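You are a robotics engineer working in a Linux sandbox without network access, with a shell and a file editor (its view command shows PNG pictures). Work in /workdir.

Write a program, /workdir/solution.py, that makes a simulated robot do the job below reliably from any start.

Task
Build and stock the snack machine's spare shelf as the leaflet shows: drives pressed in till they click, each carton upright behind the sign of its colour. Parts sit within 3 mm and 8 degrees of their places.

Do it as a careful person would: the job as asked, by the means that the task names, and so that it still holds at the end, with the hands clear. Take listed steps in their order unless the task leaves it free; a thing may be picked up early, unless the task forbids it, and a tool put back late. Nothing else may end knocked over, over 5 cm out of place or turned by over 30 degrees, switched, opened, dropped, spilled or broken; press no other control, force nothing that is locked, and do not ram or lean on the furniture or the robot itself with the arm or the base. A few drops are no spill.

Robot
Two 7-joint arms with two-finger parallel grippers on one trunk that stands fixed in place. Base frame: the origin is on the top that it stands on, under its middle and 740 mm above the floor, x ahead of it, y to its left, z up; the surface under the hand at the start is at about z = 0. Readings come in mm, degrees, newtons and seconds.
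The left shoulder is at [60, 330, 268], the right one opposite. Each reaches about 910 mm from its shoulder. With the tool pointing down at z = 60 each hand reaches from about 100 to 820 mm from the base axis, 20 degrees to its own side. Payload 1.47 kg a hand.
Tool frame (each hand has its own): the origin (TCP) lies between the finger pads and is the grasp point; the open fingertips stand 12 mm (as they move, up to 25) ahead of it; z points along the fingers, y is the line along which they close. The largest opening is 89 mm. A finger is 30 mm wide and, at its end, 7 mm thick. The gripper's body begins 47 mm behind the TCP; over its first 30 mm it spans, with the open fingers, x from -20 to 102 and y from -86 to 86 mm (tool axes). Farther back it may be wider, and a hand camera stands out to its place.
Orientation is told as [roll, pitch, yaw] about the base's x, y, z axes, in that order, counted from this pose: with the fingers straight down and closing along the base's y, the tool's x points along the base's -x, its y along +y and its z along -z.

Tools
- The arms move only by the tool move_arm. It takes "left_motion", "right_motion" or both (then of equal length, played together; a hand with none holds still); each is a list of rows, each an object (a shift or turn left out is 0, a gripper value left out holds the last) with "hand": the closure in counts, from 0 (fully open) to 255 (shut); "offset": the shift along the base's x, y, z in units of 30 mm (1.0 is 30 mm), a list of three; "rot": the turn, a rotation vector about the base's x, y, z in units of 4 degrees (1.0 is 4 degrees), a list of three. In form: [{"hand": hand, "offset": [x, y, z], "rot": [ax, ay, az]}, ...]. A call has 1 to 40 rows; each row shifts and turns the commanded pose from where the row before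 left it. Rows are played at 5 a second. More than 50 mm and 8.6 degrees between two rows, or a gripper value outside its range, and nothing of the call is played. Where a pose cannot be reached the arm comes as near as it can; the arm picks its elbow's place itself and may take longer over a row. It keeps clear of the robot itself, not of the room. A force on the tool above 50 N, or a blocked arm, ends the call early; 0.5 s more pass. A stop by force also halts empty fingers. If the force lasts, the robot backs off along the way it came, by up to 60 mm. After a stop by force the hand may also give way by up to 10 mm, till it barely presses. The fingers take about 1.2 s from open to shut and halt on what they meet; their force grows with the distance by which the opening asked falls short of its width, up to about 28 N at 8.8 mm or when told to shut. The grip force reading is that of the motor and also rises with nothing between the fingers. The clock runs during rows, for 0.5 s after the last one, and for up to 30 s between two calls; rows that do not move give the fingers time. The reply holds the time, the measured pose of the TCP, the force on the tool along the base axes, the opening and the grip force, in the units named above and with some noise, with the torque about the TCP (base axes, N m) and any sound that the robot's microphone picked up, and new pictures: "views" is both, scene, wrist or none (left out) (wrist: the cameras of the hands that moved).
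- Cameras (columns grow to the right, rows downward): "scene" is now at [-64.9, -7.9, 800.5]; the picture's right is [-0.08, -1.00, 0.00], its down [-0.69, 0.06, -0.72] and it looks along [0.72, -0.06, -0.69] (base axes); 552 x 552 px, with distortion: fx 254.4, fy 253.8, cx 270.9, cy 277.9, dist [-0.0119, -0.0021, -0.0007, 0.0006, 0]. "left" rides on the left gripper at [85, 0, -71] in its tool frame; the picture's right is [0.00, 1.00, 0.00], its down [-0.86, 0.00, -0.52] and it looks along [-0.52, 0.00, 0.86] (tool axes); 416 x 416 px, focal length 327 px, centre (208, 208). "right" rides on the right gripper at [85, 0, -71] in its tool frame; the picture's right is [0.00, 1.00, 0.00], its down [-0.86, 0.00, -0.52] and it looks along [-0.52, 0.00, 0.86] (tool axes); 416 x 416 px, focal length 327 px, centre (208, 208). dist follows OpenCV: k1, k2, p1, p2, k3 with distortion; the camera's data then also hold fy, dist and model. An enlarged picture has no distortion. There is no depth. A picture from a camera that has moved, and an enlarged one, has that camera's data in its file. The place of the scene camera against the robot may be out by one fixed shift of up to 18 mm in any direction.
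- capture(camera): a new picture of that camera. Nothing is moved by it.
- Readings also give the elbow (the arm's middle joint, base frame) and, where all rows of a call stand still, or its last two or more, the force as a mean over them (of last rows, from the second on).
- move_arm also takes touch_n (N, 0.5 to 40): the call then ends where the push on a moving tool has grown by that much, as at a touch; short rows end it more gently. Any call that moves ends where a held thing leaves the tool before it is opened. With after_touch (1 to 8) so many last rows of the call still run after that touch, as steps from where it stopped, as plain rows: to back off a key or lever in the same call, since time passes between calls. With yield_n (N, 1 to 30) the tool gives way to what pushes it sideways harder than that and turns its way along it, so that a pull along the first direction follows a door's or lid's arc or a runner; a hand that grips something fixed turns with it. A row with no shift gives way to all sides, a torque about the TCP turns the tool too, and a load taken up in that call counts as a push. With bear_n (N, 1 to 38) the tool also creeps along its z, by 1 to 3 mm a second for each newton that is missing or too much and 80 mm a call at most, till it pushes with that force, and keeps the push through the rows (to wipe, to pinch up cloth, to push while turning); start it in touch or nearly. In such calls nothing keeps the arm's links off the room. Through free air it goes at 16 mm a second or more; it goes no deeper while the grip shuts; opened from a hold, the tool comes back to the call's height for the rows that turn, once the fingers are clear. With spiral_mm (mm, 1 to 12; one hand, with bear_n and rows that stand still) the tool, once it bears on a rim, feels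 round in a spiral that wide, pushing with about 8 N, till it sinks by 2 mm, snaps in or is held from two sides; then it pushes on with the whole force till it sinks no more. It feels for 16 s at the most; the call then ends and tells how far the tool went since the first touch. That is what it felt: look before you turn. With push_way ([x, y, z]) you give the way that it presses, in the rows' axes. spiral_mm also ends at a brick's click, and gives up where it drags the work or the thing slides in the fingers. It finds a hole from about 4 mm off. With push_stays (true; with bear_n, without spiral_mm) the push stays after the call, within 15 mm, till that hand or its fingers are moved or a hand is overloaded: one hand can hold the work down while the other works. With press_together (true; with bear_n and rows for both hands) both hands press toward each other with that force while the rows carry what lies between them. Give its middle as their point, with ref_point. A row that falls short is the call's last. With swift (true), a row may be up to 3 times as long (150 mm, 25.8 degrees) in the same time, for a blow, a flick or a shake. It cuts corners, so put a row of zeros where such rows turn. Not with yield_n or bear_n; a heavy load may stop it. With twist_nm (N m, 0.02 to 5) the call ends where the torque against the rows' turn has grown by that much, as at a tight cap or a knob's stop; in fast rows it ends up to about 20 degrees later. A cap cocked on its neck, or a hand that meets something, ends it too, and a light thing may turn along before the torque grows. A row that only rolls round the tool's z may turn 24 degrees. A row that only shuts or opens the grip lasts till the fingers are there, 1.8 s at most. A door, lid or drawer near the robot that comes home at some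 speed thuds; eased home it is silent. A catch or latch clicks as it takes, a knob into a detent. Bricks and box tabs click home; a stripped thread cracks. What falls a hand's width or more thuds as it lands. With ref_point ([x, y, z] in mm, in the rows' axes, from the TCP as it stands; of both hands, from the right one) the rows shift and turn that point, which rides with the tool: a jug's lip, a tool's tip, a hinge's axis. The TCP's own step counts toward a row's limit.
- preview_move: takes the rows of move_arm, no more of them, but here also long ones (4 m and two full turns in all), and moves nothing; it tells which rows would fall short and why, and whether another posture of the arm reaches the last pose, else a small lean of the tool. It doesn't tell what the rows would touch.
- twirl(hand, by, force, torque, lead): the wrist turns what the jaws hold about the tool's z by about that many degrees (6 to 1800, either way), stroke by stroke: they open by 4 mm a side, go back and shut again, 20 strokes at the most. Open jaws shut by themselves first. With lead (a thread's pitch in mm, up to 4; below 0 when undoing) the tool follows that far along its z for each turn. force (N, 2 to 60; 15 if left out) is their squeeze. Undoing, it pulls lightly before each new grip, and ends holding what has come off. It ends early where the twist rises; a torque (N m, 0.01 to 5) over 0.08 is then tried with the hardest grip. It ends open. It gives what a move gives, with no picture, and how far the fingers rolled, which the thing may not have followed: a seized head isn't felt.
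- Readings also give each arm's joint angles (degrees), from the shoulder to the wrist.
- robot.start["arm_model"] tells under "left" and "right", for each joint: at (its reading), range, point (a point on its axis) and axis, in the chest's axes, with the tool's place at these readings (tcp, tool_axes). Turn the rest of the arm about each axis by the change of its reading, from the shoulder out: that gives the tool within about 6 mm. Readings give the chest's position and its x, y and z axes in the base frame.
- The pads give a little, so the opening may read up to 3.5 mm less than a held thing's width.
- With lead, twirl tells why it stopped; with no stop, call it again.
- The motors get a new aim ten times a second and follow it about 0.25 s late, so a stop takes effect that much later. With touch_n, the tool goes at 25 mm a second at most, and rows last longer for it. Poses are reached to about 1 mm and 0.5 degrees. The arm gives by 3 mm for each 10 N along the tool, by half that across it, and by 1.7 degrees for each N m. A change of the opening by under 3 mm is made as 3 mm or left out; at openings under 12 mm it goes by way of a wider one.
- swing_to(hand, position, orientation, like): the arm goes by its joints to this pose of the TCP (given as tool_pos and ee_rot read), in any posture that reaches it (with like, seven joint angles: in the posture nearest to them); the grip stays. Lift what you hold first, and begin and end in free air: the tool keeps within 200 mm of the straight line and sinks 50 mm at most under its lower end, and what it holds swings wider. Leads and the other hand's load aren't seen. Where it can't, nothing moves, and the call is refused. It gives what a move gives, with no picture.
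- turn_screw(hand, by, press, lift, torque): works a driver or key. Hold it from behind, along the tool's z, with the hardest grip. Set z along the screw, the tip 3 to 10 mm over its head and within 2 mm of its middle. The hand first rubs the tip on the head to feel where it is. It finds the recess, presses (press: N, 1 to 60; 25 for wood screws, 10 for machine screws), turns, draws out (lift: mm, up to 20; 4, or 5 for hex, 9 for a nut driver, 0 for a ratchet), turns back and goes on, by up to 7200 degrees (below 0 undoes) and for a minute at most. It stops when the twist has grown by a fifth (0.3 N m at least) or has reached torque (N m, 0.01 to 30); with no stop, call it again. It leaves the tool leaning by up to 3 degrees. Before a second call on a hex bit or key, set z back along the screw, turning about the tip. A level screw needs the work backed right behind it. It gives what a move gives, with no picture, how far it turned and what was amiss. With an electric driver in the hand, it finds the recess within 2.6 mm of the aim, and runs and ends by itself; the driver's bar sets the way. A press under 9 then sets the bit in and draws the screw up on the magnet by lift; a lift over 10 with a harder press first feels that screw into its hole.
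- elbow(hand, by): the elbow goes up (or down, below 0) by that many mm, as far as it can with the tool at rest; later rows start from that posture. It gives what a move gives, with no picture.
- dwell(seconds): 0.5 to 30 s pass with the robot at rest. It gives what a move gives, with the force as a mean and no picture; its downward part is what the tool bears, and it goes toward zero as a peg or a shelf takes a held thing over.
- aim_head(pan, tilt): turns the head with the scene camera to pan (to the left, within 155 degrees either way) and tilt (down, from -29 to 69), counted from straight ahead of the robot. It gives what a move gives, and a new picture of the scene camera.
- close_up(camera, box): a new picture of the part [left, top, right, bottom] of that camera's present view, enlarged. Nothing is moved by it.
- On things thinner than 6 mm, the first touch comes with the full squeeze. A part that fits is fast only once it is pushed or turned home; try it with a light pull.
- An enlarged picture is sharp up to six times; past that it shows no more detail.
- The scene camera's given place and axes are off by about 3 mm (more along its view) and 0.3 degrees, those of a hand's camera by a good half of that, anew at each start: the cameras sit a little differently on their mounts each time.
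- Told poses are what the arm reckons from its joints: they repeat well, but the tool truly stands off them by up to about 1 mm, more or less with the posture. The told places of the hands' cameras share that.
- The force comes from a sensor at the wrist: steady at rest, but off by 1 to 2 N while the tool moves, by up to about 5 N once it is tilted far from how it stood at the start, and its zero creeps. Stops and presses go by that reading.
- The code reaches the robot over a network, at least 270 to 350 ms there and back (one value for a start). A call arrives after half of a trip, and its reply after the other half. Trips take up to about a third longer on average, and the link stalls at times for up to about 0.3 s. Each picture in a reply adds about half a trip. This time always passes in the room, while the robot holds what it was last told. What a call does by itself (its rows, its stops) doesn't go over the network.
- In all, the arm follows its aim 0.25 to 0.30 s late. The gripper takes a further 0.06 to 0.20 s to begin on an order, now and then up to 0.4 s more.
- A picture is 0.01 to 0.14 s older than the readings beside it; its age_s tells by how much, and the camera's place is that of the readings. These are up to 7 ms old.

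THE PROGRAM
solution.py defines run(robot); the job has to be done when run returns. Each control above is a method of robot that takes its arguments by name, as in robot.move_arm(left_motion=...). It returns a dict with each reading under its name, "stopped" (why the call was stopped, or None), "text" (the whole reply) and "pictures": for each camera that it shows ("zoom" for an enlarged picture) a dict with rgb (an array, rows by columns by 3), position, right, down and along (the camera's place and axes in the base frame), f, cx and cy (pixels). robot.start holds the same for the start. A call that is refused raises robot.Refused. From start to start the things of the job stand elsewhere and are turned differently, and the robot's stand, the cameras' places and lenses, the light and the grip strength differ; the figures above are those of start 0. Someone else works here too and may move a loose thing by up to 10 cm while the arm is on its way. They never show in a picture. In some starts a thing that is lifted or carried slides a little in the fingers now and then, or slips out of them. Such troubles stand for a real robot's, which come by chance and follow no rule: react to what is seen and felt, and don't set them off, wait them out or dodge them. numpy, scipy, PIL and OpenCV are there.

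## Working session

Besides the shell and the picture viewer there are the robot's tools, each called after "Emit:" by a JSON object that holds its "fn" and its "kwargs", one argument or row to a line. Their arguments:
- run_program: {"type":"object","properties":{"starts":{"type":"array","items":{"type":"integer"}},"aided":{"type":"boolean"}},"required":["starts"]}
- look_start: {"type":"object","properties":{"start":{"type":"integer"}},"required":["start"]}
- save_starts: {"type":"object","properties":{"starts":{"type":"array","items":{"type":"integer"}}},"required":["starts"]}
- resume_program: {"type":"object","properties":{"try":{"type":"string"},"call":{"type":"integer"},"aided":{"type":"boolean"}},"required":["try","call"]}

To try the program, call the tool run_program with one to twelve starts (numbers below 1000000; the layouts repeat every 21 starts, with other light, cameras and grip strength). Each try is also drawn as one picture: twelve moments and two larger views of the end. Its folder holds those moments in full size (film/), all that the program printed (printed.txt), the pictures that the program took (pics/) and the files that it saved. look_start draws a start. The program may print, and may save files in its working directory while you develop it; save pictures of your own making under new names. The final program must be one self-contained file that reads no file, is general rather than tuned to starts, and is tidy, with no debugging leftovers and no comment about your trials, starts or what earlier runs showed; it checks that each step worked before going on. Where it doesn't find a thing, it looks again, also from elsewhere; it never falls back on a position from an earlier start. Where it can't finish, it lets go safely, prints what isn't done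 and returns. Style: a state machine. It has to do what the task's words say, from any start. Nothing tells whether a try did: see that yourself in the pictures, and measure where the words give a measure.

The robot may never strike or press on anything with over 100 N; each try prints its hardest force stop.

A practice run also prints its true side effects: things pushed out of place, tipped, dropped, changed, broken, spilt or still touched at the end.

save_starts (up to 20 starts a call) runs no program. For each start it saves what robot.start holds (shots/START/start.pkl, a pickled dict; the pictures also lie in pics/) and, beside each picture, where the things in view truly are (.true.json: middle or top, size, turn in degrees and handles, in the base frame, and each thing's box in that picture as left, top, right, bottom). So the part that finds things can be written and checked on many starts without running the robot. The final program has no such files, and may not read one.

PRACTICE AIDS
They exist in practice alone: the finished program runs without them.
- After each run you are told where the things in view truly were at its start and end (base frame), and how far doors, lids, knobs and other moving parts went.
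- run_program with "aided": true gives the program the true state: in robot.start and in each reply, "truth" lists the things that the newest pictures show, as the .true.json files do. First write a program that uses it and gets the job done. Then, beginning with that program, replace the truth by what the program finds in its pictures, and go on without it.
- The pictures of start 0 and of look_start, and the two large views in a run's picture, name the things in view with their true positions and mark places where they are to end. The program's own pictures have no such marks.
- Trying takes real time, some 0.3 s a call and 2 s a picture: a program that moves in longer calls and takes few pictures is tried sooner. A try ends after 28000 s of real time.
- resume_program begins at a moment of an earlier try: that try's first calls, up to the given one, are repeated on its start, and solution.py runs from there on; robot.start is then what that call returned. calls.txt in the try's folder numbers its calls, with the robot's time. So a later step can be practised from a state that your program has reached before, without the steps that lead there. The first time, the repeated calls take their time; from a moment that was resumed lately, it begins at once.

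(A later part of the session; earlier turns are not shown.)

Emit:
{"fn": "run_program", "kwargs": {
  "starts": [107,91,92,94,95,96,97,98],
  "aided": true
}}

```text
start 107: the program ran to its end; ended at 1217 s after 572 calls; force stops 0; side effects: none; picture: runs/026_start107/film.png
truly, at the start (base frame, mm): snack shelf deck middle [495.0, -88.0, 10.0], turned 179.0 degrees; lane divider middle [420.0, -465.0, 32.0], turned 90.0 degrees; lane divider middle [420.0, -405.0, 32.0], turned 90.0 degrees; lane divider middle [420.0, -345.0, 32.0], turned 90.0 degrees; lane divider middle [420.0, -285.0, 32.0], turned 90.0 degrees; front guard middle [540.0, -375.0, 25.0], turned 90.0 degrees; blue lane sign middle [600.0, -290.0, 22.0], turned 90.0 degrees; red lane sign middle [600.0, -460.0, 22.0], turned 90.0 degrees; green lane sign middle [600.0, -375.0, 22.0], turned 90.0 degrees; orange snack pusher middle [606.0, 53.0, 31.0], turned -16.0 degrees; blue snack carton middle [395.0, 320.0, 56.0], turned 90.0 degrees; orange snack pusher middle [479.0, 245.0, 39.0], turned 84.0 degrees; red snack carton middle [411.0, 135.0, 56.0], turned 45.0 degrees; orange snack pusher middle [686.0, 329.0, 20.0], turned 89.0 degrees; green snack carton middle [399.0, 228.0, 56.0], turned -22.0 degrees; lane drive middle [590.0, 150.0, 28.0], turned 90.0 degrees
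truly, at the end (base frame, mm): snack shelf deck middle [495.0, -88.0, 10.0], turned 179.0 degrees; lane divider middle [537.0, -102.0, 31.0], turned -1.0 degrees; lane divider middle [622.0, -103.0, 31.0], turned 179.0 degrees; lane divider middle [452.0, -100.0, 31.0], turned -1.0 degrees; lane divider middle [366.0, -99.0, 31.0], turned -1.0 degrees; front guard middle [496.0, -25.0, 24.0], turned -1.0 degrees; blue lane sign middle [581.0, -1.0, 21.0], turned 179.0 degrees; red lane sign middle [497.0, 0.0, 21.0], turned -1.0 degrees; green lane sign middle [410.0, 2.0, 21.0], turned 179.0 degrees; orange snack pusher middle [495.0, -85.0, 38.0], turned 179.0 degrees; blue snack carton middle [580.0, -50.0, 55.0], turned 179.0 degrees; orange snack pusher middle [410.0, -84.0, 38.0], turned 179.0 degrees; red snack carton middle [494.0, -49.0, 55.0], turned 179.0 degrees; orange snack pusher middle [579.0, -86.0, 38.0], turned 179.0 degrees; green snack carton middle [411.0, -47.0, 55.0], turned -1.0 degrees; lane drive middle [579.0, -153.0, 27.0], turned 179.0 degrees
[1208 #571] = the shelf is built and stocked {'GRASP': 20, 'LOST': 3, 'SEARCH': 3} [69. 83.] [ 2.  60.4] 22

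start 91: the program ran to its end; ended at 1474 s after 695 calls; force stops 0; side effects: none; picture: runs/026_start91/film.png
truly, at the start (base frame, mm): snack shelf deck middle [524.0, 31.0, 10.0], turned -81.0 degrees; lane divider middle [420.0, -365.0, 32.0], turned 90.0 degrees; lane divider middle [420.0, -305.0, 32.0], turned 90.0 degrees; lane divider middle [420.0, -245.0, 32.0], turned 90.0 degrees; lane divider middle [420.0, -185.0, 32.0], turned 90.0 degrees; front guard middle [540.0, -275.0, 25.0], turned 90.0 degrees; blue lane sign middle [600.0, -190.0, 22.0], turned 90.0 degrees; red lane sign middle [600.0, -360.0, 22.0], turned 90.0 degrees; green lane sign middle [600.0, -275.0, 22.0], turned 90.0 degrees; orange snack pusher middle [464.0, 253.0, 39.0], turned -133.0 degrees; blue snack carton middle [404.0, 426.0, 56.0], turned -136.0 degrees; orange snack pusher middle [466.0, 335.0, 39.0], turned 107.0 degrees; red snack carton middle [395.0, 250.0, 56.0], turned 90.0 degrees; orange snack pusher middle [496.0, 431.0, 39.0], turned 12.0 degrees; green snack carton middle [395.0, 335.0, 56.0], turned 90.0 degrees; lane drive middle [590.0, 250.0, 28.0], turned 90.0 degrees
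truly, at the end (base frame, mm): snack shelf deck middle [524.0, 31.0, 10.0], turned -81.0 degrees; lane divider middle [530.0, 76.0, 31.0], turned -81.0 degrees; lane divider middle [517.0, 159.0, 31.0], turned -81.0 degrees; lane divider middle [543.0, -8.0, 31.0], turned 99.0 degrees; lane divider middle [556.0, -90.0, 31.0], turned 99.0 degrees; front guard middle [461.0, 22.0, 24.0], turned 99.0 degrees; blue lane sign middle [423.0, 102.0, 21.0], turned -81.0 degrees; red lane sign middle [437.0, 18.0, 21.0], turned -81.0 degrees; green lane sign middle [449.0, -66.0, 21.0], turned 99.0 degrees; blue snack carton middle [470.0, 109.0, 55.0], turned -81.0 degrees; red snack carton middle [483.0, 25.0, 55.0], turned -81.0 degrees; green snack carton middle [497.0, -57.0, 55.0], turned -81.0 degrees; lane drive middle [600.0, -43.0, 27.0], turned 99.0 degrees; lane drive middle [587.0, 41.0, 27.0], turned 99.0 degrees; lane drive middle [574.0, 125.0, 27.0], turned -81.0 degrees; pusher board middle [490.0, 335.0, 4.0], turned 90.0 degrees
[1464 #693] = the shelf is built and stocked {'GRASP': 25, 'LOST': 5, 'SEARCH': 5} [74.8 90.6] [75.  89.7] 22

start 92: the program ran to its end; ended at 1383 s after 657 calls; force stops 0; side effects: none; picture: runs/026_start92/film.png
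truly, at the start (base frame, mm): snack shelf deck middle [483.0, -34.0, 10.0], turned -3.0 degrees; lane divider middle [420.0, -415.0, 32.0], turned 90.0 degrees; lane divider middle [420.0, -355.0, 32.0], turned 90.0 degrees; lane divider middle [420.0, -295.0, 32.0], turned 90.0 degrees; lane divider middle [420.0, -235.0, 32.0], turned 90.0 degrees; front guard middle [540.0, -325.0, 25.0], turned 90.0 degrees; blue lane sign middle [600.0, -240.0, 22.0], turned 90.0 degrees; red lane sign middle [600.0, -410.0, 22.0], turned 90.0 degrees; green lane sign middle [600.0, -325.0, 22.0], turned 90.0 degrees; orange snack pusher middle [457.0, 177.0, 39.0], turned 32.0 degrees; blue snack carton middle [395.0, 370.0, 56.0], turned 90.0 degrees; orange snack pusher middle [505.0, 285.0, 39.0], turned 90.0 degrees; red snack carton middle [395.0, 200.0, 56.0], turned 90.0 degrees; orange snack pusher middle [462.0, 412.0, 39.0], turned -120.0 degrees; green snack carton middle [395.0, 285.0, 56.0], turned 90.0 degrees; lane drive middle [575.0, 217.0, 23.0], turned -169.0 degrees
truly, at the end (base frame, mm): snack shelf deck middle [483.0, -33.0, 10.0], turned -2.0 degrees; lane divider middle [356.0, -14.0, 31.0], turned 177.0 degrees; lane divider middle [526.0, -22.0, 31.0], turned -3.0 degrees; lane divider middle [611.0, -26.0, 31.0], turned 178.0 degrees; lane divider middle [441.0, -18.0, 31.0], turned -2.0 degrees; front guard middle [480.0, -96.0, 24.0], turned 177.0 degrees; blue lane sign middle [393.0, -118.0, 21.0], turned 178.0 degrees; red lane sign middle [479.0, -122.0, 21.0], turned 178.0 degrees; green lane sign middle [564.0, -125.0, 21.0], turned 178.0 degrees; orange snack pusher middle [397.0, -33.0, 38.0], turned -2.0 degrees; blue snack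 carton middle [396.0, -69.0, 55.0], turned -2.0 degrees; orange snack pusher middle [567.0, -39.0, 38.0], turned -4.0 degrees; red snack carton middle [480.0, -73.0, 55.0], turned -3.0 degrees; orange snack pusher middle [483.0, -36.0, 38.0], turned -2.0 degrees; green snack carton middle [564.0, -76.0, 55.0], turned -3.0 degrees; lane drive middle [400.0, 34.0, 27.0], turned -3.0 degrees
[1374 #655] = the shelf is built and stocked {'GRASP': 24, 'LOST': 5, 'SEARCH': 5} [47.1 71.3] [-0.2 57.5] 32

start 94: the program ran to its end; ended at 3310 s after 1244 calls; force stops 0; side effects: visit towel was pushed out of place; picture: runs/026_start94/film.png
truly, at the start (base frame, mm): snack shelf deck middle [458.0, 25.0, 10.0], turned 94.0 degrees; lane divider middle [420.0, -365.0, 32.0], turned 90.0 degrees; lane divider middle [420.0, -305.0, 32.0], turned 90.0 degrees; lane divider middle [420.0, -245.0, 32.0], turned 90.0 degrees; lane divider middle [420.0, -185.0, 32.0], turned 90.0 degrees; front guard middle [540.0, -275.0, 25.0], turned 90.0 degrees; blue lane sign middle [600.0, -190.0, 22.0], turned 90.0 degrees; red lane sign middle [600.0, -360.0, 22.0], turned 90.0 degrees; green lane sign middle [600.0, -275.0, 22.0], turned 90.0 degrees; orange snack pusher middle [519.0, 218.0, 39.0], turned 16.0 degrees; blue snack carton middle [395.0, 420.0, 56.0], turned 90.0 degrees; orange snack pusher middle [504.0, 335.0, 39.0], turned 90.0 degrees; red snack carton middle [395.0, 250.0, 56.0], turned 90.0 degrees; orange snack pusher middle [504.0, 420.0, 39.0], turned 90.0 degrees; green snack carton middle [395.0, 335.0, 56.0], turned 90.0 degrees; lane drive middle [590.0, 250.0, 28.0], turned 90.0 degrees
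truly, at the end (base frame, mm): snack shelf deck middle [458.0, 25.0, 10.0], turned 94.0 degrees; lane divider middle [381.0, -526.0, 2.0], turned 154.0 degrees; lane divider middle [422.0, -317.0, 32.0], turned 92.0 degrees; lane divider middle [448.0, -18.0, 31.0], turned 94.0 degrees; lane divider middle [442.0, 67.0, 31.0], turned -86.0 degrees; front guard middle [540.0, -281.0, 25.0], turned 92.0 degrees; blue lane sign middle [597.0, -194.0, 22.0], turned 92.0 degrees; red lane sign middle [603.0, -363.0, 22.0], turned 92.0 degrees; green lane sign middle [601.0, -279.0, 22.0], turned 92.0 degrees; orange snack pusher middle [467.0, -59.0, 38.0], turned 94.0 degrees; blue snack carton middle [395.0, 420.0, 56.0], turned 90.0 degrees; orange snack pusher middle [455.0, 110.0, 38.0], turned 94.0 degrees; red snack carton middle [395.0, 250.0, 56.0], turned 90.0 degrees; orange snack pusher middle [461.0, 25.0, 38.0], turned 94.0 degrees; green snack carton middle [395.0, 335.0, 56.0], turned 90.0 degrees; lane drive middle [394.0, 20.0, 27.0], turned 94.0 degrees
[3310 #1244] = DEV TIME LIMIT {'GRASP': 28, 'LOST': 8, 'SEARCH': 27, 'NUDGE': 2, 'PUT_BACK': 8} [ 2.8 58.5] [49.4 76.3] 44

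start 95: the program ran to its end; ended at 1793 s after 801 calls; force stops 0; side effects: none; picture: runs/026_start95/film.png
truly, at the start (base frame, mm): snack shelf deck middle [532.0, -21.0, 10.0], turned -86.0 degrees; lane divider middle [420.0, -415.0, 32.0], turned 90.0 degrees; lane divider middle [420.0, -355.0, 32.0], turned 90.0 degrees; lane divider middle [420.0, -295.0, 32.0], turned 90.0 degrees; lane divider middle [420.0, -235.0, 32.0], turned 90.0 degrees; front guard middle [540.0, -325.0, 25.0], turned 90.0 degrees; blue lane sign middle [600.0, -240.0, 22.0], turned 90.0 degrees; red lane sign middle [600.0, -410.0, 22.0], turned 90.0 degrees; green lane sign middle [600.0, -325.0, 22.0], turned 90.0 degrees; orange snack pusher middle [536.0, 213.0, 39.0], turned 87.0 degrees; blue snack carton middle [409.0, 385.0, 56.0], turned 1.0 degrees; orange snack pusher middle [505.0, 285.0, 39.0], turned 90.0 degrees; red snack carton middle [395.0, 200.0, 56.0], turned 90.0 degrees; orange snack pusher middle [445.0, 310.0, 39.0], turned 87.0 degrees; green snack carton middle [395.0, 285.0, 56.0], turned 90.0 degrees; lane drive middle [592.0, 217.0, 23.0], turned -177.0 degrees
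truly, at the end (base frame, mm): snack shelf deck middle [531.0, -21.0, 10.0], turned -86.0 degrees; lane divider middle [534.0, 107.0, 31.0], turned -86.0 degrees; lane divider middle [540.0, 23.0, 31.0], turned -85.0 degrees; lane divider middle [554.0, -147.0, 31.0], turned 95.0 degrees; lane divider middle [548.0, -62.0, 31.0], turned 95.0 degrees; front guard middle [469.0, -26.0, 24.0], turned -85.0 degrees; blue lane sign middle [437.0, 57.0, 21.0], turned -85.0 degrees; red lane sign middle [443.0, -29.0, 21.0], turned -85.0 degrees; green lane sign middle [450.0, -113.0, 21.0], turned -85.0 degrees; blue snack carton middle [483.0, 60.0, 55.0], turned -85.0 degrees; orange snack pusher middle [522.0, 64.0, 38.0], turned -85.0 degrees; red snack carton middle [490.0, -25.0, 55.0], turned -86.0 degrees; orange snack pusher middle [528.0, -21.0, 38.0], turned -85.0 degrees; green snack carton middle [497.0, -109.0, 55.0], turned -86.0 degrees; lane drive middle [602.0, -101.0, 27.0], turned 95.0 degrees; lane drive middle [588.0, 69.0, 27.0], turned -86.0 degrees
[1783 #800] = the shelf is built and stocked {'GRASP': 30, 'LOST': 6, 'SEARCH': 6} [68.5 65. ] [ 7.3 67.3] 18

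start 96: the program ran to its end; ended at 1502 s after 672 calls; force stops 0; side effects: none; picture: runs/026_start96/film.png
truly, at the start (base frame, mm): snack shelf deck middle [532.0, 13.0, 10.0], turned 5.0 degrees; lane divider middle [420.0, -365.0, 32.0], turned 90.0 degrees; lane divider middle [420.0, -305.0, 32.0], turned 90.0 degrees; lane divider middle [420.0, -245.0, 32.0], turned 90.0 degrees; lane divider middle [420.0, -185.0, 32.0], turned 90.0 degrees; front guard middle [540.0, -275.0, 25.0], turned 90.0 degrees; blue lane sign middle [600.0, -190.0, 22.0], turned 90.0 degrees; red lane sign middle [600.0, -360.0, 22.0], turned 90.0 degrees; green lane sign middle [600.0, -275.0, 22.0], turned 90.0 degrees; orange snack pusher middle [524.0, 235.0, 39.0], turned 147.0 degrees; blue snack carton middle [395.0, 420.0, 56.0], turned 90.0 degrees; orange snack pusher middle [463.0, 373.0, 39.0], turned 57.0 degrees; red snack carton middle [395.0, 250.0, 56.0], turned 90.0 degrees; orange snack pusher middle [454.0, 518.0, 20.0], turned -158.0 degrees; green snack carton middle [395.0, 335.0, 56.0], turned 90.0 degrees; lane drive middle [590.0, 250.0, 28.0], turned 90.0 degrees
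truly, at the end (base frame, mm): snack shelf deck middle [532.0, 13.0, 10.0], turned 5.0 degrees; lane divider middle [489.0, 23.0, 31.0], turned -175.0 degrees; lane divider middle [404.0, 16.0, 31.0], turned 5.0 degrees; lane divider middle [658.0, 37.0, 31.0], turned -175.0 degrees; lane divider middle [574.0, 30.0, 31.0], turned -175.0 degrees; front guard middle [538.0, -50.0, 24.0], turned 5.0 degrees; blue lane sign middle [455.0, -82.0, 21.0], turned 5.0 degrees; red lane sign middle [540.0, -75.0, 21.0], turned -175.0 degrees; green lane sign middle [625.0, -67.0, 21.0], turned 4.0 degrees; orange snack pusher middle [618.0, 18.0, 38.0], turned 5.0 degrees; blue snack carton middle [449.0, -34.0, 55.0], turned 5.0 degrees; orange snack pusher middle [448.0, 4.0, 38.0], turned 5.0 degrees; red snack carton middle [535.0, -27.0, 55.0], turned 5.0 degrees; orange snack pusher middle [533.0, 11.0, 38.0], turned 5.0 degrees; green snack carton middle [621.0, -19.0, 55.0], turned 5.0 degrees; lane drive middle [527.0, 77.0, 27.0], turned -175.0 degrees
[1493 #671] = the shelf is built and stocked {'GRASP': 23, 'SEARCH': 7, 'LOST': 5, 'PUT_BACK': 1} [59.8 72. ] [66.2 61.9] 33

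start 97: the program ran to its end; ended at 1250 s after 560 calls; force stops 0; side effects: none; picture: runs/026_start97/film.png
truly, at the start (base frame, mm): snack shelf deck middle [439.0, -75.0, 10.0], turned 87.0 degrees; lane divider middle [420.0, -465.0, 32.0], turned 90.0 degrees; lane divider middle [420.0, -405.0, 32.0], turned 90.0 degrees; lane divider middle [420.0, -345.0, 32.0], turned 90.0 degrees; lane divider middle [420.0, -285.0, 32.0], turned 90.0 degrees; front guard middle [540.0, -375.0, 25.0], turned 90.0 degrees; blue lane sign middle [600.0, -290.0, 22.0], turned 90.0 degrees; red lane sign middle [600.0, -460.0, 22.0], turned 90.0 degrees; green lane sign middle [600.0, -375.0, 22.0], turned 90.0 degrees; orange snack pusher middle [619.0, 10.0, 31.0], turned 17.0 degrees; blue snack carton middle [395.0, 320.0, 56.0], turned 90.0 degrees; orange snack pusher middle [503.0, 308.0, 39.0], turned 125.0 degrees; red snack carton middle [395.0, 150.0, 56.0], turned 90.0 degrees; orange snack pusher middle [657.0, 250.0, 36.0], turned -119.0 degrees; green snack carton middle [395.0, 235.0, 56.0], turned 90.0 degrees; lane drive middle [607.0, 167.0, 23.0], turned -1.0 degrees
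truly, at the end (base frame, mm): snack shelf deck middle [439.0, -75.0, 10.0], turned 87.0 degrees; lane divider middle [419.0, -201.0, 31.0], turned 87.0 degrees; lane divider middle [433.0, 53.0, 31.0], turned 87.0 degrees; lane divider middle [428.0, -32.0, 31.0], turned -93.0 degrees; lane divider middle [423.0, -119.0, 31.0], turned 87.0 degrees; front guard middle [502.0, -79.0, 24.0], turned -93.0 degrees; red lane sign middle [527.0, -80.0, 21.0], turned 86.0 degrees; green lane sign middle [532.0, 5.0, 21.0], turned 86.0 degrees; orange snack pusher middle [441.0, -75.0, 38.0], turned 87.0 degrees; blue snack carton middle [474.0, -161.0, 55.0], turned 90.0 degrees; orange snack pusher middle [447.0, 10.0, 38.0], turned 88.0 degrees; red snack carton middle [479.0, -78.0, 55.0], turned 87.0 degrees; orange snack pusher middle [437.0, -160.0, 38.0], turned 86.0 degrees; green snack carton middle [483.0, 7.0, 55.0], turned 87.0 degrees; lane drive middle [375.0, -72.0, 27.0], turned 86.0 degrees; lane drive middle [370.0, -156.0, 27.0], turned 87.0 degrees
[1242 #558] = the shelf is built and stocked {'GRASP': 19, 'LOST': 4, 'SEARCH': 4} [64.7 73.3] [ 2.8 60.6] 23

start 98: the program ran to its end; ended at 1472 s after 634 calls; force stops 0; side effects: none; picture: runs/026_start98/film.png
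truly, at the start (base frame, mm): snack shelf deck middle [589.0, -77.0, 10.0], turned 99.0 degrees; lane divider middle [420.0, -465.0, 32.0], turned 90.0 degrees; lane divider middle [420.0, -405.0, 32.0], turned 90.0 degrees; lane divider middle [420.0, -345.0, 32.0], turned 90.0 degrees; lane divider middle [420.0, -285.0, 32.0], turned 90.0 degrees; front guard middle [540.0, -375.0, 25.0], turned 90.0 degrees; blue lane sign middle [600.0, -290.0, 22.0], turned 90.0 degrees; red lane sign middle [600.0, -460.0, 22.0], turned 90.0 degrees; green lane sign middle [600.0, -375.0, 22.0], turned 90.0 degrees; orange snack pusher middle [512.0, 175.0, 39.0], turned -45.0 degrees; blue snack carton middle [395.0, 320.0, 56.0], turned 90.0 degrees; orange snack pusher middle [529.0, 245.0, 39.0], turned 5.0 degrees; red snack carton middle [395.0, 150.0, 56.0], turned 90.0 degrees; orange snack pusher middle [509.0, 389.0, 35.0], turned 0.0 degrees; green snack carton middle [395.0, 235.0, 56.0], turned 90.0 degrees; lane drive middle [594.0, 169.0, 23.0], turned 179.0 degrees
truly, at the end (base frame, mm): snack shelf deck middle [589.0, -77.0, 10.0], turned 99.0 degrees; lane divider middle [557.0, 47.0, 31.0], turned -81.0 degrees; lane divider middle [595.0, -205.0, 31.0], turned 99.0 degrees; lane divider middle [570.0, -37.0, 31.0], turned -81.0 degrees; lane divider middle [582.0, -121.0, 31.0], turned 98.0 degrees; front guard middle [652.0, -68.0, 24.0], turned 99.0 degrees; blue lane sign middle [689.0, -148.0, 21.0], turned -82.0 degrees; red lane sign middle [676.0, -64.0, 21.0], turned 99.0 degrees; green lane sign middle [664.0, 20.0, 21.0], turned 98.0 degrees; orange snack pusher middle [591.0, -77.0, 38.0], turned 99.0 degrees; blue snack carton middle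 [641.0, -155.0, 55.0], turned -81.0 degrees; orange snack pusher middle [578.0, 8.0, 38.0], turned 99.0 degrees; red snack carton middle [629.0, -71.0, 55.0], turned -81.0 degrees; orange snack pusher middle [604.0, -161.0, 38.0], turned 99.0 degrees; green snack carton middle [616.0, 12.0, 55.0], turned 98.0 degrees; lane drive middle [539.0, -171.0, 27.0], turned -82.0 degrees
[1460 #632] = the shelf is built and stocked {'GRASP': 22, 'LOST': 5, 'PUT_BACK': 1, 'SEARCH': 8, 'NUDGE': 3} [68.9 63.3] [ 4.9 64.5] 28
```

```bash
cd /workdir && python ev.py 026 1200
```

```text
start91 | drive inj S | drive/stage .| drive ok presshome | drive/stage ..| pusher inj S | pusher/relay ok .....| guard inj S ..| luesign miss*5 ok | eensign inj S | eensign/stage | eensign/relay ok | dcarton inj S ..| ecarton ok sits?1431 sits?1445
start92 .| drive/stage .| drive/stage ..| pusher inj S .| pusher inj alignlost479 S .....| redsign inj S | redsign/relay ok | luesign miss ok | eensign inj S | eensign/relay ok ..| ecarton inj S | ecarton/stage | ecarton ok sits?1330 sits?1346 sits?1356 sits?1365
start94 | drive inj S | drive/stage | drive/stage .| drive inj S | drive/stage ..| pusher SLIP538 S ...| divider inj alignlost712 S ..| divider inj S NUDGE960 S NUDGE1004 S | divider/relay SLIP1047 liftlost1047 back1047 TRAYMOVED1070 S | divider/relay SLIP1092 hand_overlost1092 back1092 S | divider/relay noconf1134 | divider/relay miss*5 back1250 TRAYMOVED1281 S sits?1296 sits?1316 sits?1316 sits?1337 sits?1337 sits?1356 S*4 | divider back2065 S | divider noconf2150 S | divider back2226 S | divider/relay noconf2324 S | divider/relay noconf2379 | divider/relay nograsp2400 S | divider noconf2479 S | divider/relay SLIP2581 short2585 nograsp2585 S | divider/relay nograsp2626 S | divider/relay SLIP2674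 hand_overlost2674 back2674 S | divider/relay SLIP2730 short2734 nograsp2734 S | divider/relay back2948 SLIP2959 S | divider/relay noconf3007 | divider back3044 S*2 CRASH
start95 .| drive STOP200 inj ok presshome | drive/stage | drive/stage | drive/stage | drive/stage | drive/stage | drive/stage | drive/stage | drive/stage | drive noconf597 .| pusher inj S | pusher/relay ok | pusher inj insertlost810 S | divider inj S | divider/relay ok | divider inj S ......| redsign miss*5 ok | dcarton inj S ..| ecarton inj S ..
start96 ...| pusher noconf247 S | pusher inj S | pusher/relay noconf322 | pusher/relay noconf332 | pusher/relay back365 S | pusher/relay noconf417 | pusher/relay ok | pusher inj alignlost530 S | pusher/relay ok | pusher/relay SLIP662 hand_overlost662 S | pusher/relay ok ...| divider inj alignlost984 S .....| ncarton inj S ...
start97 .| drive inj insertlost186 S presshome | drive/stage ..| pusher inj alignlost395 S ....| divider inj S | divider/relay ok ......| ecarton inj alignlost1145 S sits?1181 sits?1214 sits?1226
start98 ..| drive/stage SLIP229 back229 S .....| divider SLIP498 S NUDGE535 S NUDGE573 S | divider/relay ok | divider inj S NUDGE772 S | divider/relay ok ...| redsign inj TRAYMOVED1083 S | redsign/relay ok | eensign SLIP1223 liftlost1223 S ....
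start107 .| drive miss*2 ok .| pusher inj TRAYMOVED304 S | pusher/relay miss*2 ok | pusher inj S | pusher/relay ok | pusher/relay ok ........| dcarton inj S ...
```

```bash
cd /workdir && ls; cat lg.sh; cat dev.py; wc src/*.py
```

```text
base.py
cal.pkl
cases013.pkl
d1.txt
d2.txt
data.py
dev.py
drops.py
dry.py
dry2.py
dump.py
e1.py
e2.py
e3.py
e4.py
ed.py
ev.py
exp1.py
fake.py
lg.sh
lib.py
m1.py
m2.py
m3.py
m4.py
metro.py
mk.sh
mkcases.py
mkresume.py
mont.py
mount0.npy
mount0r.npy
pics
pk.py
prof
rect.py
replay.py
runs
sheet.py
shots
sim.py
skims.py
slips.py
solution.py
src
src_v1
src_v2
src_v3
src_v4
start0
t1.py
t10.py
t11.py
t12.py
t13.py
t14.py
t15.py
t16.py
t17.py
t18.py
t19.py
t2.py
t20.py
t21.py
t22.py
t23.py
t24.py
t25.py
t26.py
t27.py
t28.py
t29.py
t3.py
t30.py
t31.py
t32.py
t4.py
t4b.py
t5.py
t6.py
t7.py
t8.py
t9.py
tcase.py
tconf.py
tik.py
tlay.py
tneg.py
tplan.py
tplate.py
tsol.py
tsolid.py
ttop.py
ttum.py
v
worlds.pkl
#!/bin/bash
# run, from time, to time, [grep -v], [width]
awk -v a=$2 -v b=$3 '{t=substr($1,2)+0; if(t>=a&&t<=b)print}' runs/$1/log.txt | grep -vE "${4:-zzzz}" | sed -E 's/ +/ /g; s/\[ /[/g; s/ cpu [0-9]$//' | cut -c1-${5:-190}


# ---- development logging
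import pickle, time, traceback
np.set_printoptions(suppress=True, precision=1, linewidth=200)
_J = []; _n = [0, 0]; _LOG = []; _REC = []; _TR = {}
def _say(*a): _LOG.append('[%.0f #%d] ' % (_J[0].cell.readings['time'], _n[0]) + ' '.join(map(str, a)))
def _r(v): return np.round(np.asarray(v, float), 2).tolist()
_K = (1, 1, 1, 57, 57, 57)
_call = Cell.call
def _c(self, name, **k):
    r = _call(self, name, **k); _n[0] += 1; _n[1] += len(r.get('pictures') or {})
    hp = [l for l in r['text'].split('\n') if l.startswith('hardest press')]
    if hp and hp != _TR.get('hp'): _TR['hp'] = hp; _say('  ! PRESSED', name, hp[0][-8:], self.left.read('joint angles'), self.right.read('joint angles'))
    if self.leaflet.pose is not None and _J and _J[0].lanes:
        for a in self.arms:
            q = a.read('joint angles'); m = (q[0] - a.chain.least, min(a.room(q), gap_to_sheet(self.leaflet, a.chain.flank(q)))); o = _TR.get(a.side, (99, 999)); _TR[a.side] = np.minimum(m, o)
            if m[0] < min(-2, o[0]) or m[1] < min(55, o[1]): _say('  NEAR', a.side, np.array(m), q)
    if name == 'swing_to': _TR['swings'] = _TR.get('swings', 0) + 1
    if r.get('truth'): _TR['now'] = _TR.get('now', [])[-60:] + [(_n[0], t) for t in r['truth']]
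    if r.get('stopped') and 'as was asked' not in str(r['stopped']) or r.get('heard'): _say('  !', name, str(r.get('stopped'))[:120], '|', r.get('heard'))
    return r
Cell.call = _c
def _true(p):
    c = [t for n, t in _TR.get('now', []) if n >= _n[0] - 2 and p.kind.name in t['name'] and (p.colour in t['name'] or len(p.kind.shapes) == 1)]
    if not c: return ''
    t = min(c, key=lambda t: np.linalg.norm(t['centre'] - p.centre)); e = p.centre - t['centre']
    return f" | err {e @ p.pose[:3, :3]} tilt {t.get('tilt')} yaw {t.get('yaw')}" if np.linalg.norm(e) < 40 else ' | none near'
_vi = View.__init__
def _v(self, *a, **k): _vi(self, *a, **k); self.serial = _n[1]
View.__init__ = _v
_follow = Arm.follow
_DROP = {}; _P = dict(drive=.25, pusher=.5, divider=.2, guard=.3, sign=.3, carton=.3); _RNG = []; _LIMIT = 3200
_pinch = Job.pinch
def _p(self, arm, hold):
    if not _RNG: _RNG.append(np.random.default_rng(int(abs(self.cell.robot.start['left_tool_pos'][0] * 1000 + self.cell.robot.start['right_tool_pos'][1] * 10)) + 7))
    if self.part not in _DROP: _DROP[self.part] = int(_RNG[0].integers(4, 17) if _RNG[0].random() < .8 else _RNG[0].integers(17, 52)) if _RNG[0].random() < _P.get(self.part.kind.name, 0) else None
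    ok = _pinch(self, arm, hold)
    if not ok: _say('  pinch failed', arm.width, hold.width)
    return ok
Job.pinch = _p
def _f(self, poses, opening=None, **k):
    if self.held and _DROP.get(self.held) is not None and 'views' not in k:
        i = _DROP[self.held]; _DROP[self.held] -= len(poses)
        if i < len(poses):
            _DROP[self.held] = None; i = min(i, 36); rows = self.rows(poses[:i + 2]); rows[i]['hand'] = counts_for(self.width + 12)
            r = self.cell.call('move_arm', **{self.side + '_motion': rows + [{}] * 2}, **k); self.aim = self.pose
            if self.width > 1: self.move(self.cell.aloft(self, self.aim), opening=self.width + 12); self.set_opening(0)
            _say('  INJECTED drop', self.held.name, 'row', i, 'of', len(poses), self.held.centre); return dict(r, stopped='injected')
    r = _follow(self, poses, opening, **k)
    e = difference(self.pose, poses[-1], frame(poses[-1][:3, 3])) * _K
    if r['stopped'] and 'as was asked' in r['stopped']: _say('  touch', self.side, 'at', self.pose[:3, 3], 'short', e[:3], 'F', self.read('force'), 'T', _r(self.read('wrist_torque')))
    elif np.abs(e).max() > 2.5 and 'bear_n' not in k: _say('  SHORT', self.side, e, self.read('joint angles'), self.read('force'), [l for l in r['text'].split('\n') if not l.startswith(('left', 'right', 'chest', 'head', 'time'))])
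    return r
Arm.follow = _f
def _state(c): return [(b.pose, getattr(b, 'place', None), getattr(b, 'last_seen', None)) for b in [c.deck, c.leaflet, c.tray, c.rack] + c.parts]
def _vm(v): return (v.serial, v.told, v.camera.mount, v.camera.gain, v.f, v.middle, [('hand' if b.shape is HAND else -b.shape.high[2] + 58 if len(b.shape.corners) == 1 else next(w for w in range(90) if finger_shape(w) is b.shape), b.pose) for b in v.extra])
def _wrap(cls, name, show):
    f = getattr(cls, name)
    def g(self, *a, **k):
        vs = next((x for x in a if isinstance(x, list) and x and isinstance(x[0], View)), [])
        p = a[0].held if a and isinstance(a[0], Arm) else a[0] if a and isinstance(a[0], Part) else None
        _REC.append(dict(name=name, call=_n[0], views=[_vm(v) for v in vs], state=_state(self), part=self.parts.index(p) if p in self.parts else None,
                         tool=a[0].pose if a and isinstance(a[0], Arm) else None, more=[x for x in a if isinstance(x, np.ndarray)], truth=[t for n, t in _TR.get('now', []) if n >= _n[0] - 2]))
        i = len(_REC) - 1; pre = show(self, a, None, None); r = f(self, *a, **k); _say('  ', name, 'r%d' % i, show(self, a, r, pre)); return r
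    setattr(cls, name, g)
_fit = fit; _last = []
def fit(*a, **k):
    r = _fit(*a, **k); _last[:] = [round(r, 2), a[0].pose]; return r
_fwd = Cell.fit_with_deck
def _w(self, part, *a):
    r = _fwd(self, part, *a); _last[:] = [round(r, 2), part.pose, _true(part)]; return r
Cell.fit_with_deck = _w
_cal = calibrate
def calibrate(*a, **k):
    r = _cal(*a, **k); _say('   calibrate %.2f' % r, difference(a[0].mount, np.eye(4), np.eye(4)) * _K, a[3].pose[:2, 3]); return r
_wrap(Cell, 'sight_load', lambda s, a, r, pre: 0 if pre is None else
      f"{r:.2f} n{len(a[1])} grip {difference(a[0].grip, inverse(_J[0].carry.hold.tool), np.eye(4)) * _K} deck {s.deck.pose[:2, 3]} {yaw_of(s.deck.pose):.2f}{_last[2]}")
_wrap(Cell, 'follow_deck', lambda s, a, r, pre: 0 if pre is None else f"{r} {_last[0]} {s.deck.pose[:2, 3]} {yaw_of(s.deck.pose):.2f}")
_wrap(Cell, 'confirm', lambda s, a, r, pre: a[0].pose if pre is None else
      f"{a[0].name} {r} {_last[0]} {a[0].centre} moved {difference(_last[1], pre, frame(a[0].centre)) * _K}{_true(a[0])}")
_wrap(Cell, 'sits_right', lambda s, a, r, pre: 0 if pre is None else
      f"{a[0].name} {r} {_last[0]} off {difference(_last[1], a[0].pose, a[0].pose @ frame(a[0].shape.centre)) * _K}{_true(a[0])}")
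_wrap(Cell, 'refresh', lambda s, a, r, pre: [p.pose is None for p in s.parts] if pre is None else
      'found ' + '; '.join(f"{p.name} {p.centre} {'' if p.pose[2, 2] > .99 else p.pose[2, :3].round(2).tolist()}" for p, m in zip(s.parts, pre) if m and p.pose is not None)
      + ' | missing ' + ','.join(p.name for p in s.parts if p.pose is None))
_ft = Cell.follow_trays
def _ftr(self):
    b = [t.pose for t in self.trays]; s = self.trays_seen; _ft(self)
    _say('   trays', *[difference(n, o, frame(t.centre))[[0, 1, 5]] * (1, 1, 57) for t, o, n in zip(self.trays, s, self.trays_seen)], 'MOVED' if any(t.pose is not p for t, p in zip(self.trays, b)) else '')
Cell.follow_trays = _ftr
_print = print
def print(*a): _say('=', *a, *([traceback.format_exc()] if 'broke off' in a[0] else []))
def _save():
    open('log.txt', 'w').write('\n'.join(_LOG) + '\n'); pickle.dump(_REC, open('rec.pkl', 'wb'))
def _run(self):
    _J.append(self); state = State.SURVEY; seen = collections.Counter()
    try:
      while state is not State.DONE:
        t = time.process_time(); nxt = self.step(state); c = self.carry; extra = ''; seen[state.name] += 1
        if nxt is State.APPROACH:
            extra = f"{self.part.name} {self.part.centre} {c.arm.side} to {'place' if c.final else 'relay' if c.relay else 'stage'} {c.target[:3, 3]} cost {c.cost:.1f} w{c.hold.width} open {c.take_opening}/{c.leave_opening} tilt {tilt_of(self.part.pose @ c.hold.tool):.0f}/{tilt_of(c.target @ c.hold.tool):.0f} tcp {c.hold.tool[:3, 3]}"
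        if nxt is State.NUDGE: extra = f'{self.part.name} {self.part.centre} {self.push.arm.side} by {self.push.shift}'
        if state in (State.INSERT, State.PRESS) and c.arm.held:
            extra = f"off seat {c.arm.pose[:3, 3] - (self.goal() @ inverse(c.arm.grip))[:3, 3]} F {c.arm.read('force')}"
        if state in (State.GRASP, State.CARRY_OVER, State.HAND_OVER): extra = f"width {c.arm.width} F {c.arm.read('force')} grip {c.arm.read('grasp_force')}"
        _say(state.name, '>', nxt.name, extra, 'cpu %.0f' % (time.process_time() - t))
        state = nxt
        if self.cell.readings['time'] > _LIMIT: _say('= DEV TIME LIMIT'); break
    except Exception: _say('= CRASH', traceback.format_exc()); _print(traceback.format_exc()[-600:])
    _save(); _print([l for l in _LOG if '] = ' in l][-1], {k: v for k, v in seen.items() if k in ('SEARCH', 'GRASP', 'PUT_BACK', 'LOST', 'NUDGE', 'LET_GO')}, _TR.get('left'), _TR.get('right'), _TR.get('swings'), _TR.get('hp', ''))
Job.run = _run
   219    965   8411 src/a_geom.py
   228   1454  12264 src/b_view.py
   192   1376   9826 src/c_things.py
   459   3258  26101 src/d_find.py
   295   1761  14896 src/e_arm.py
   367   2633  20855 src/f_plan.py
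   410   2649  22188 src/g_cell.py
   433   2165  20848 src/h_job.py
  2603  16261 135389 total
```

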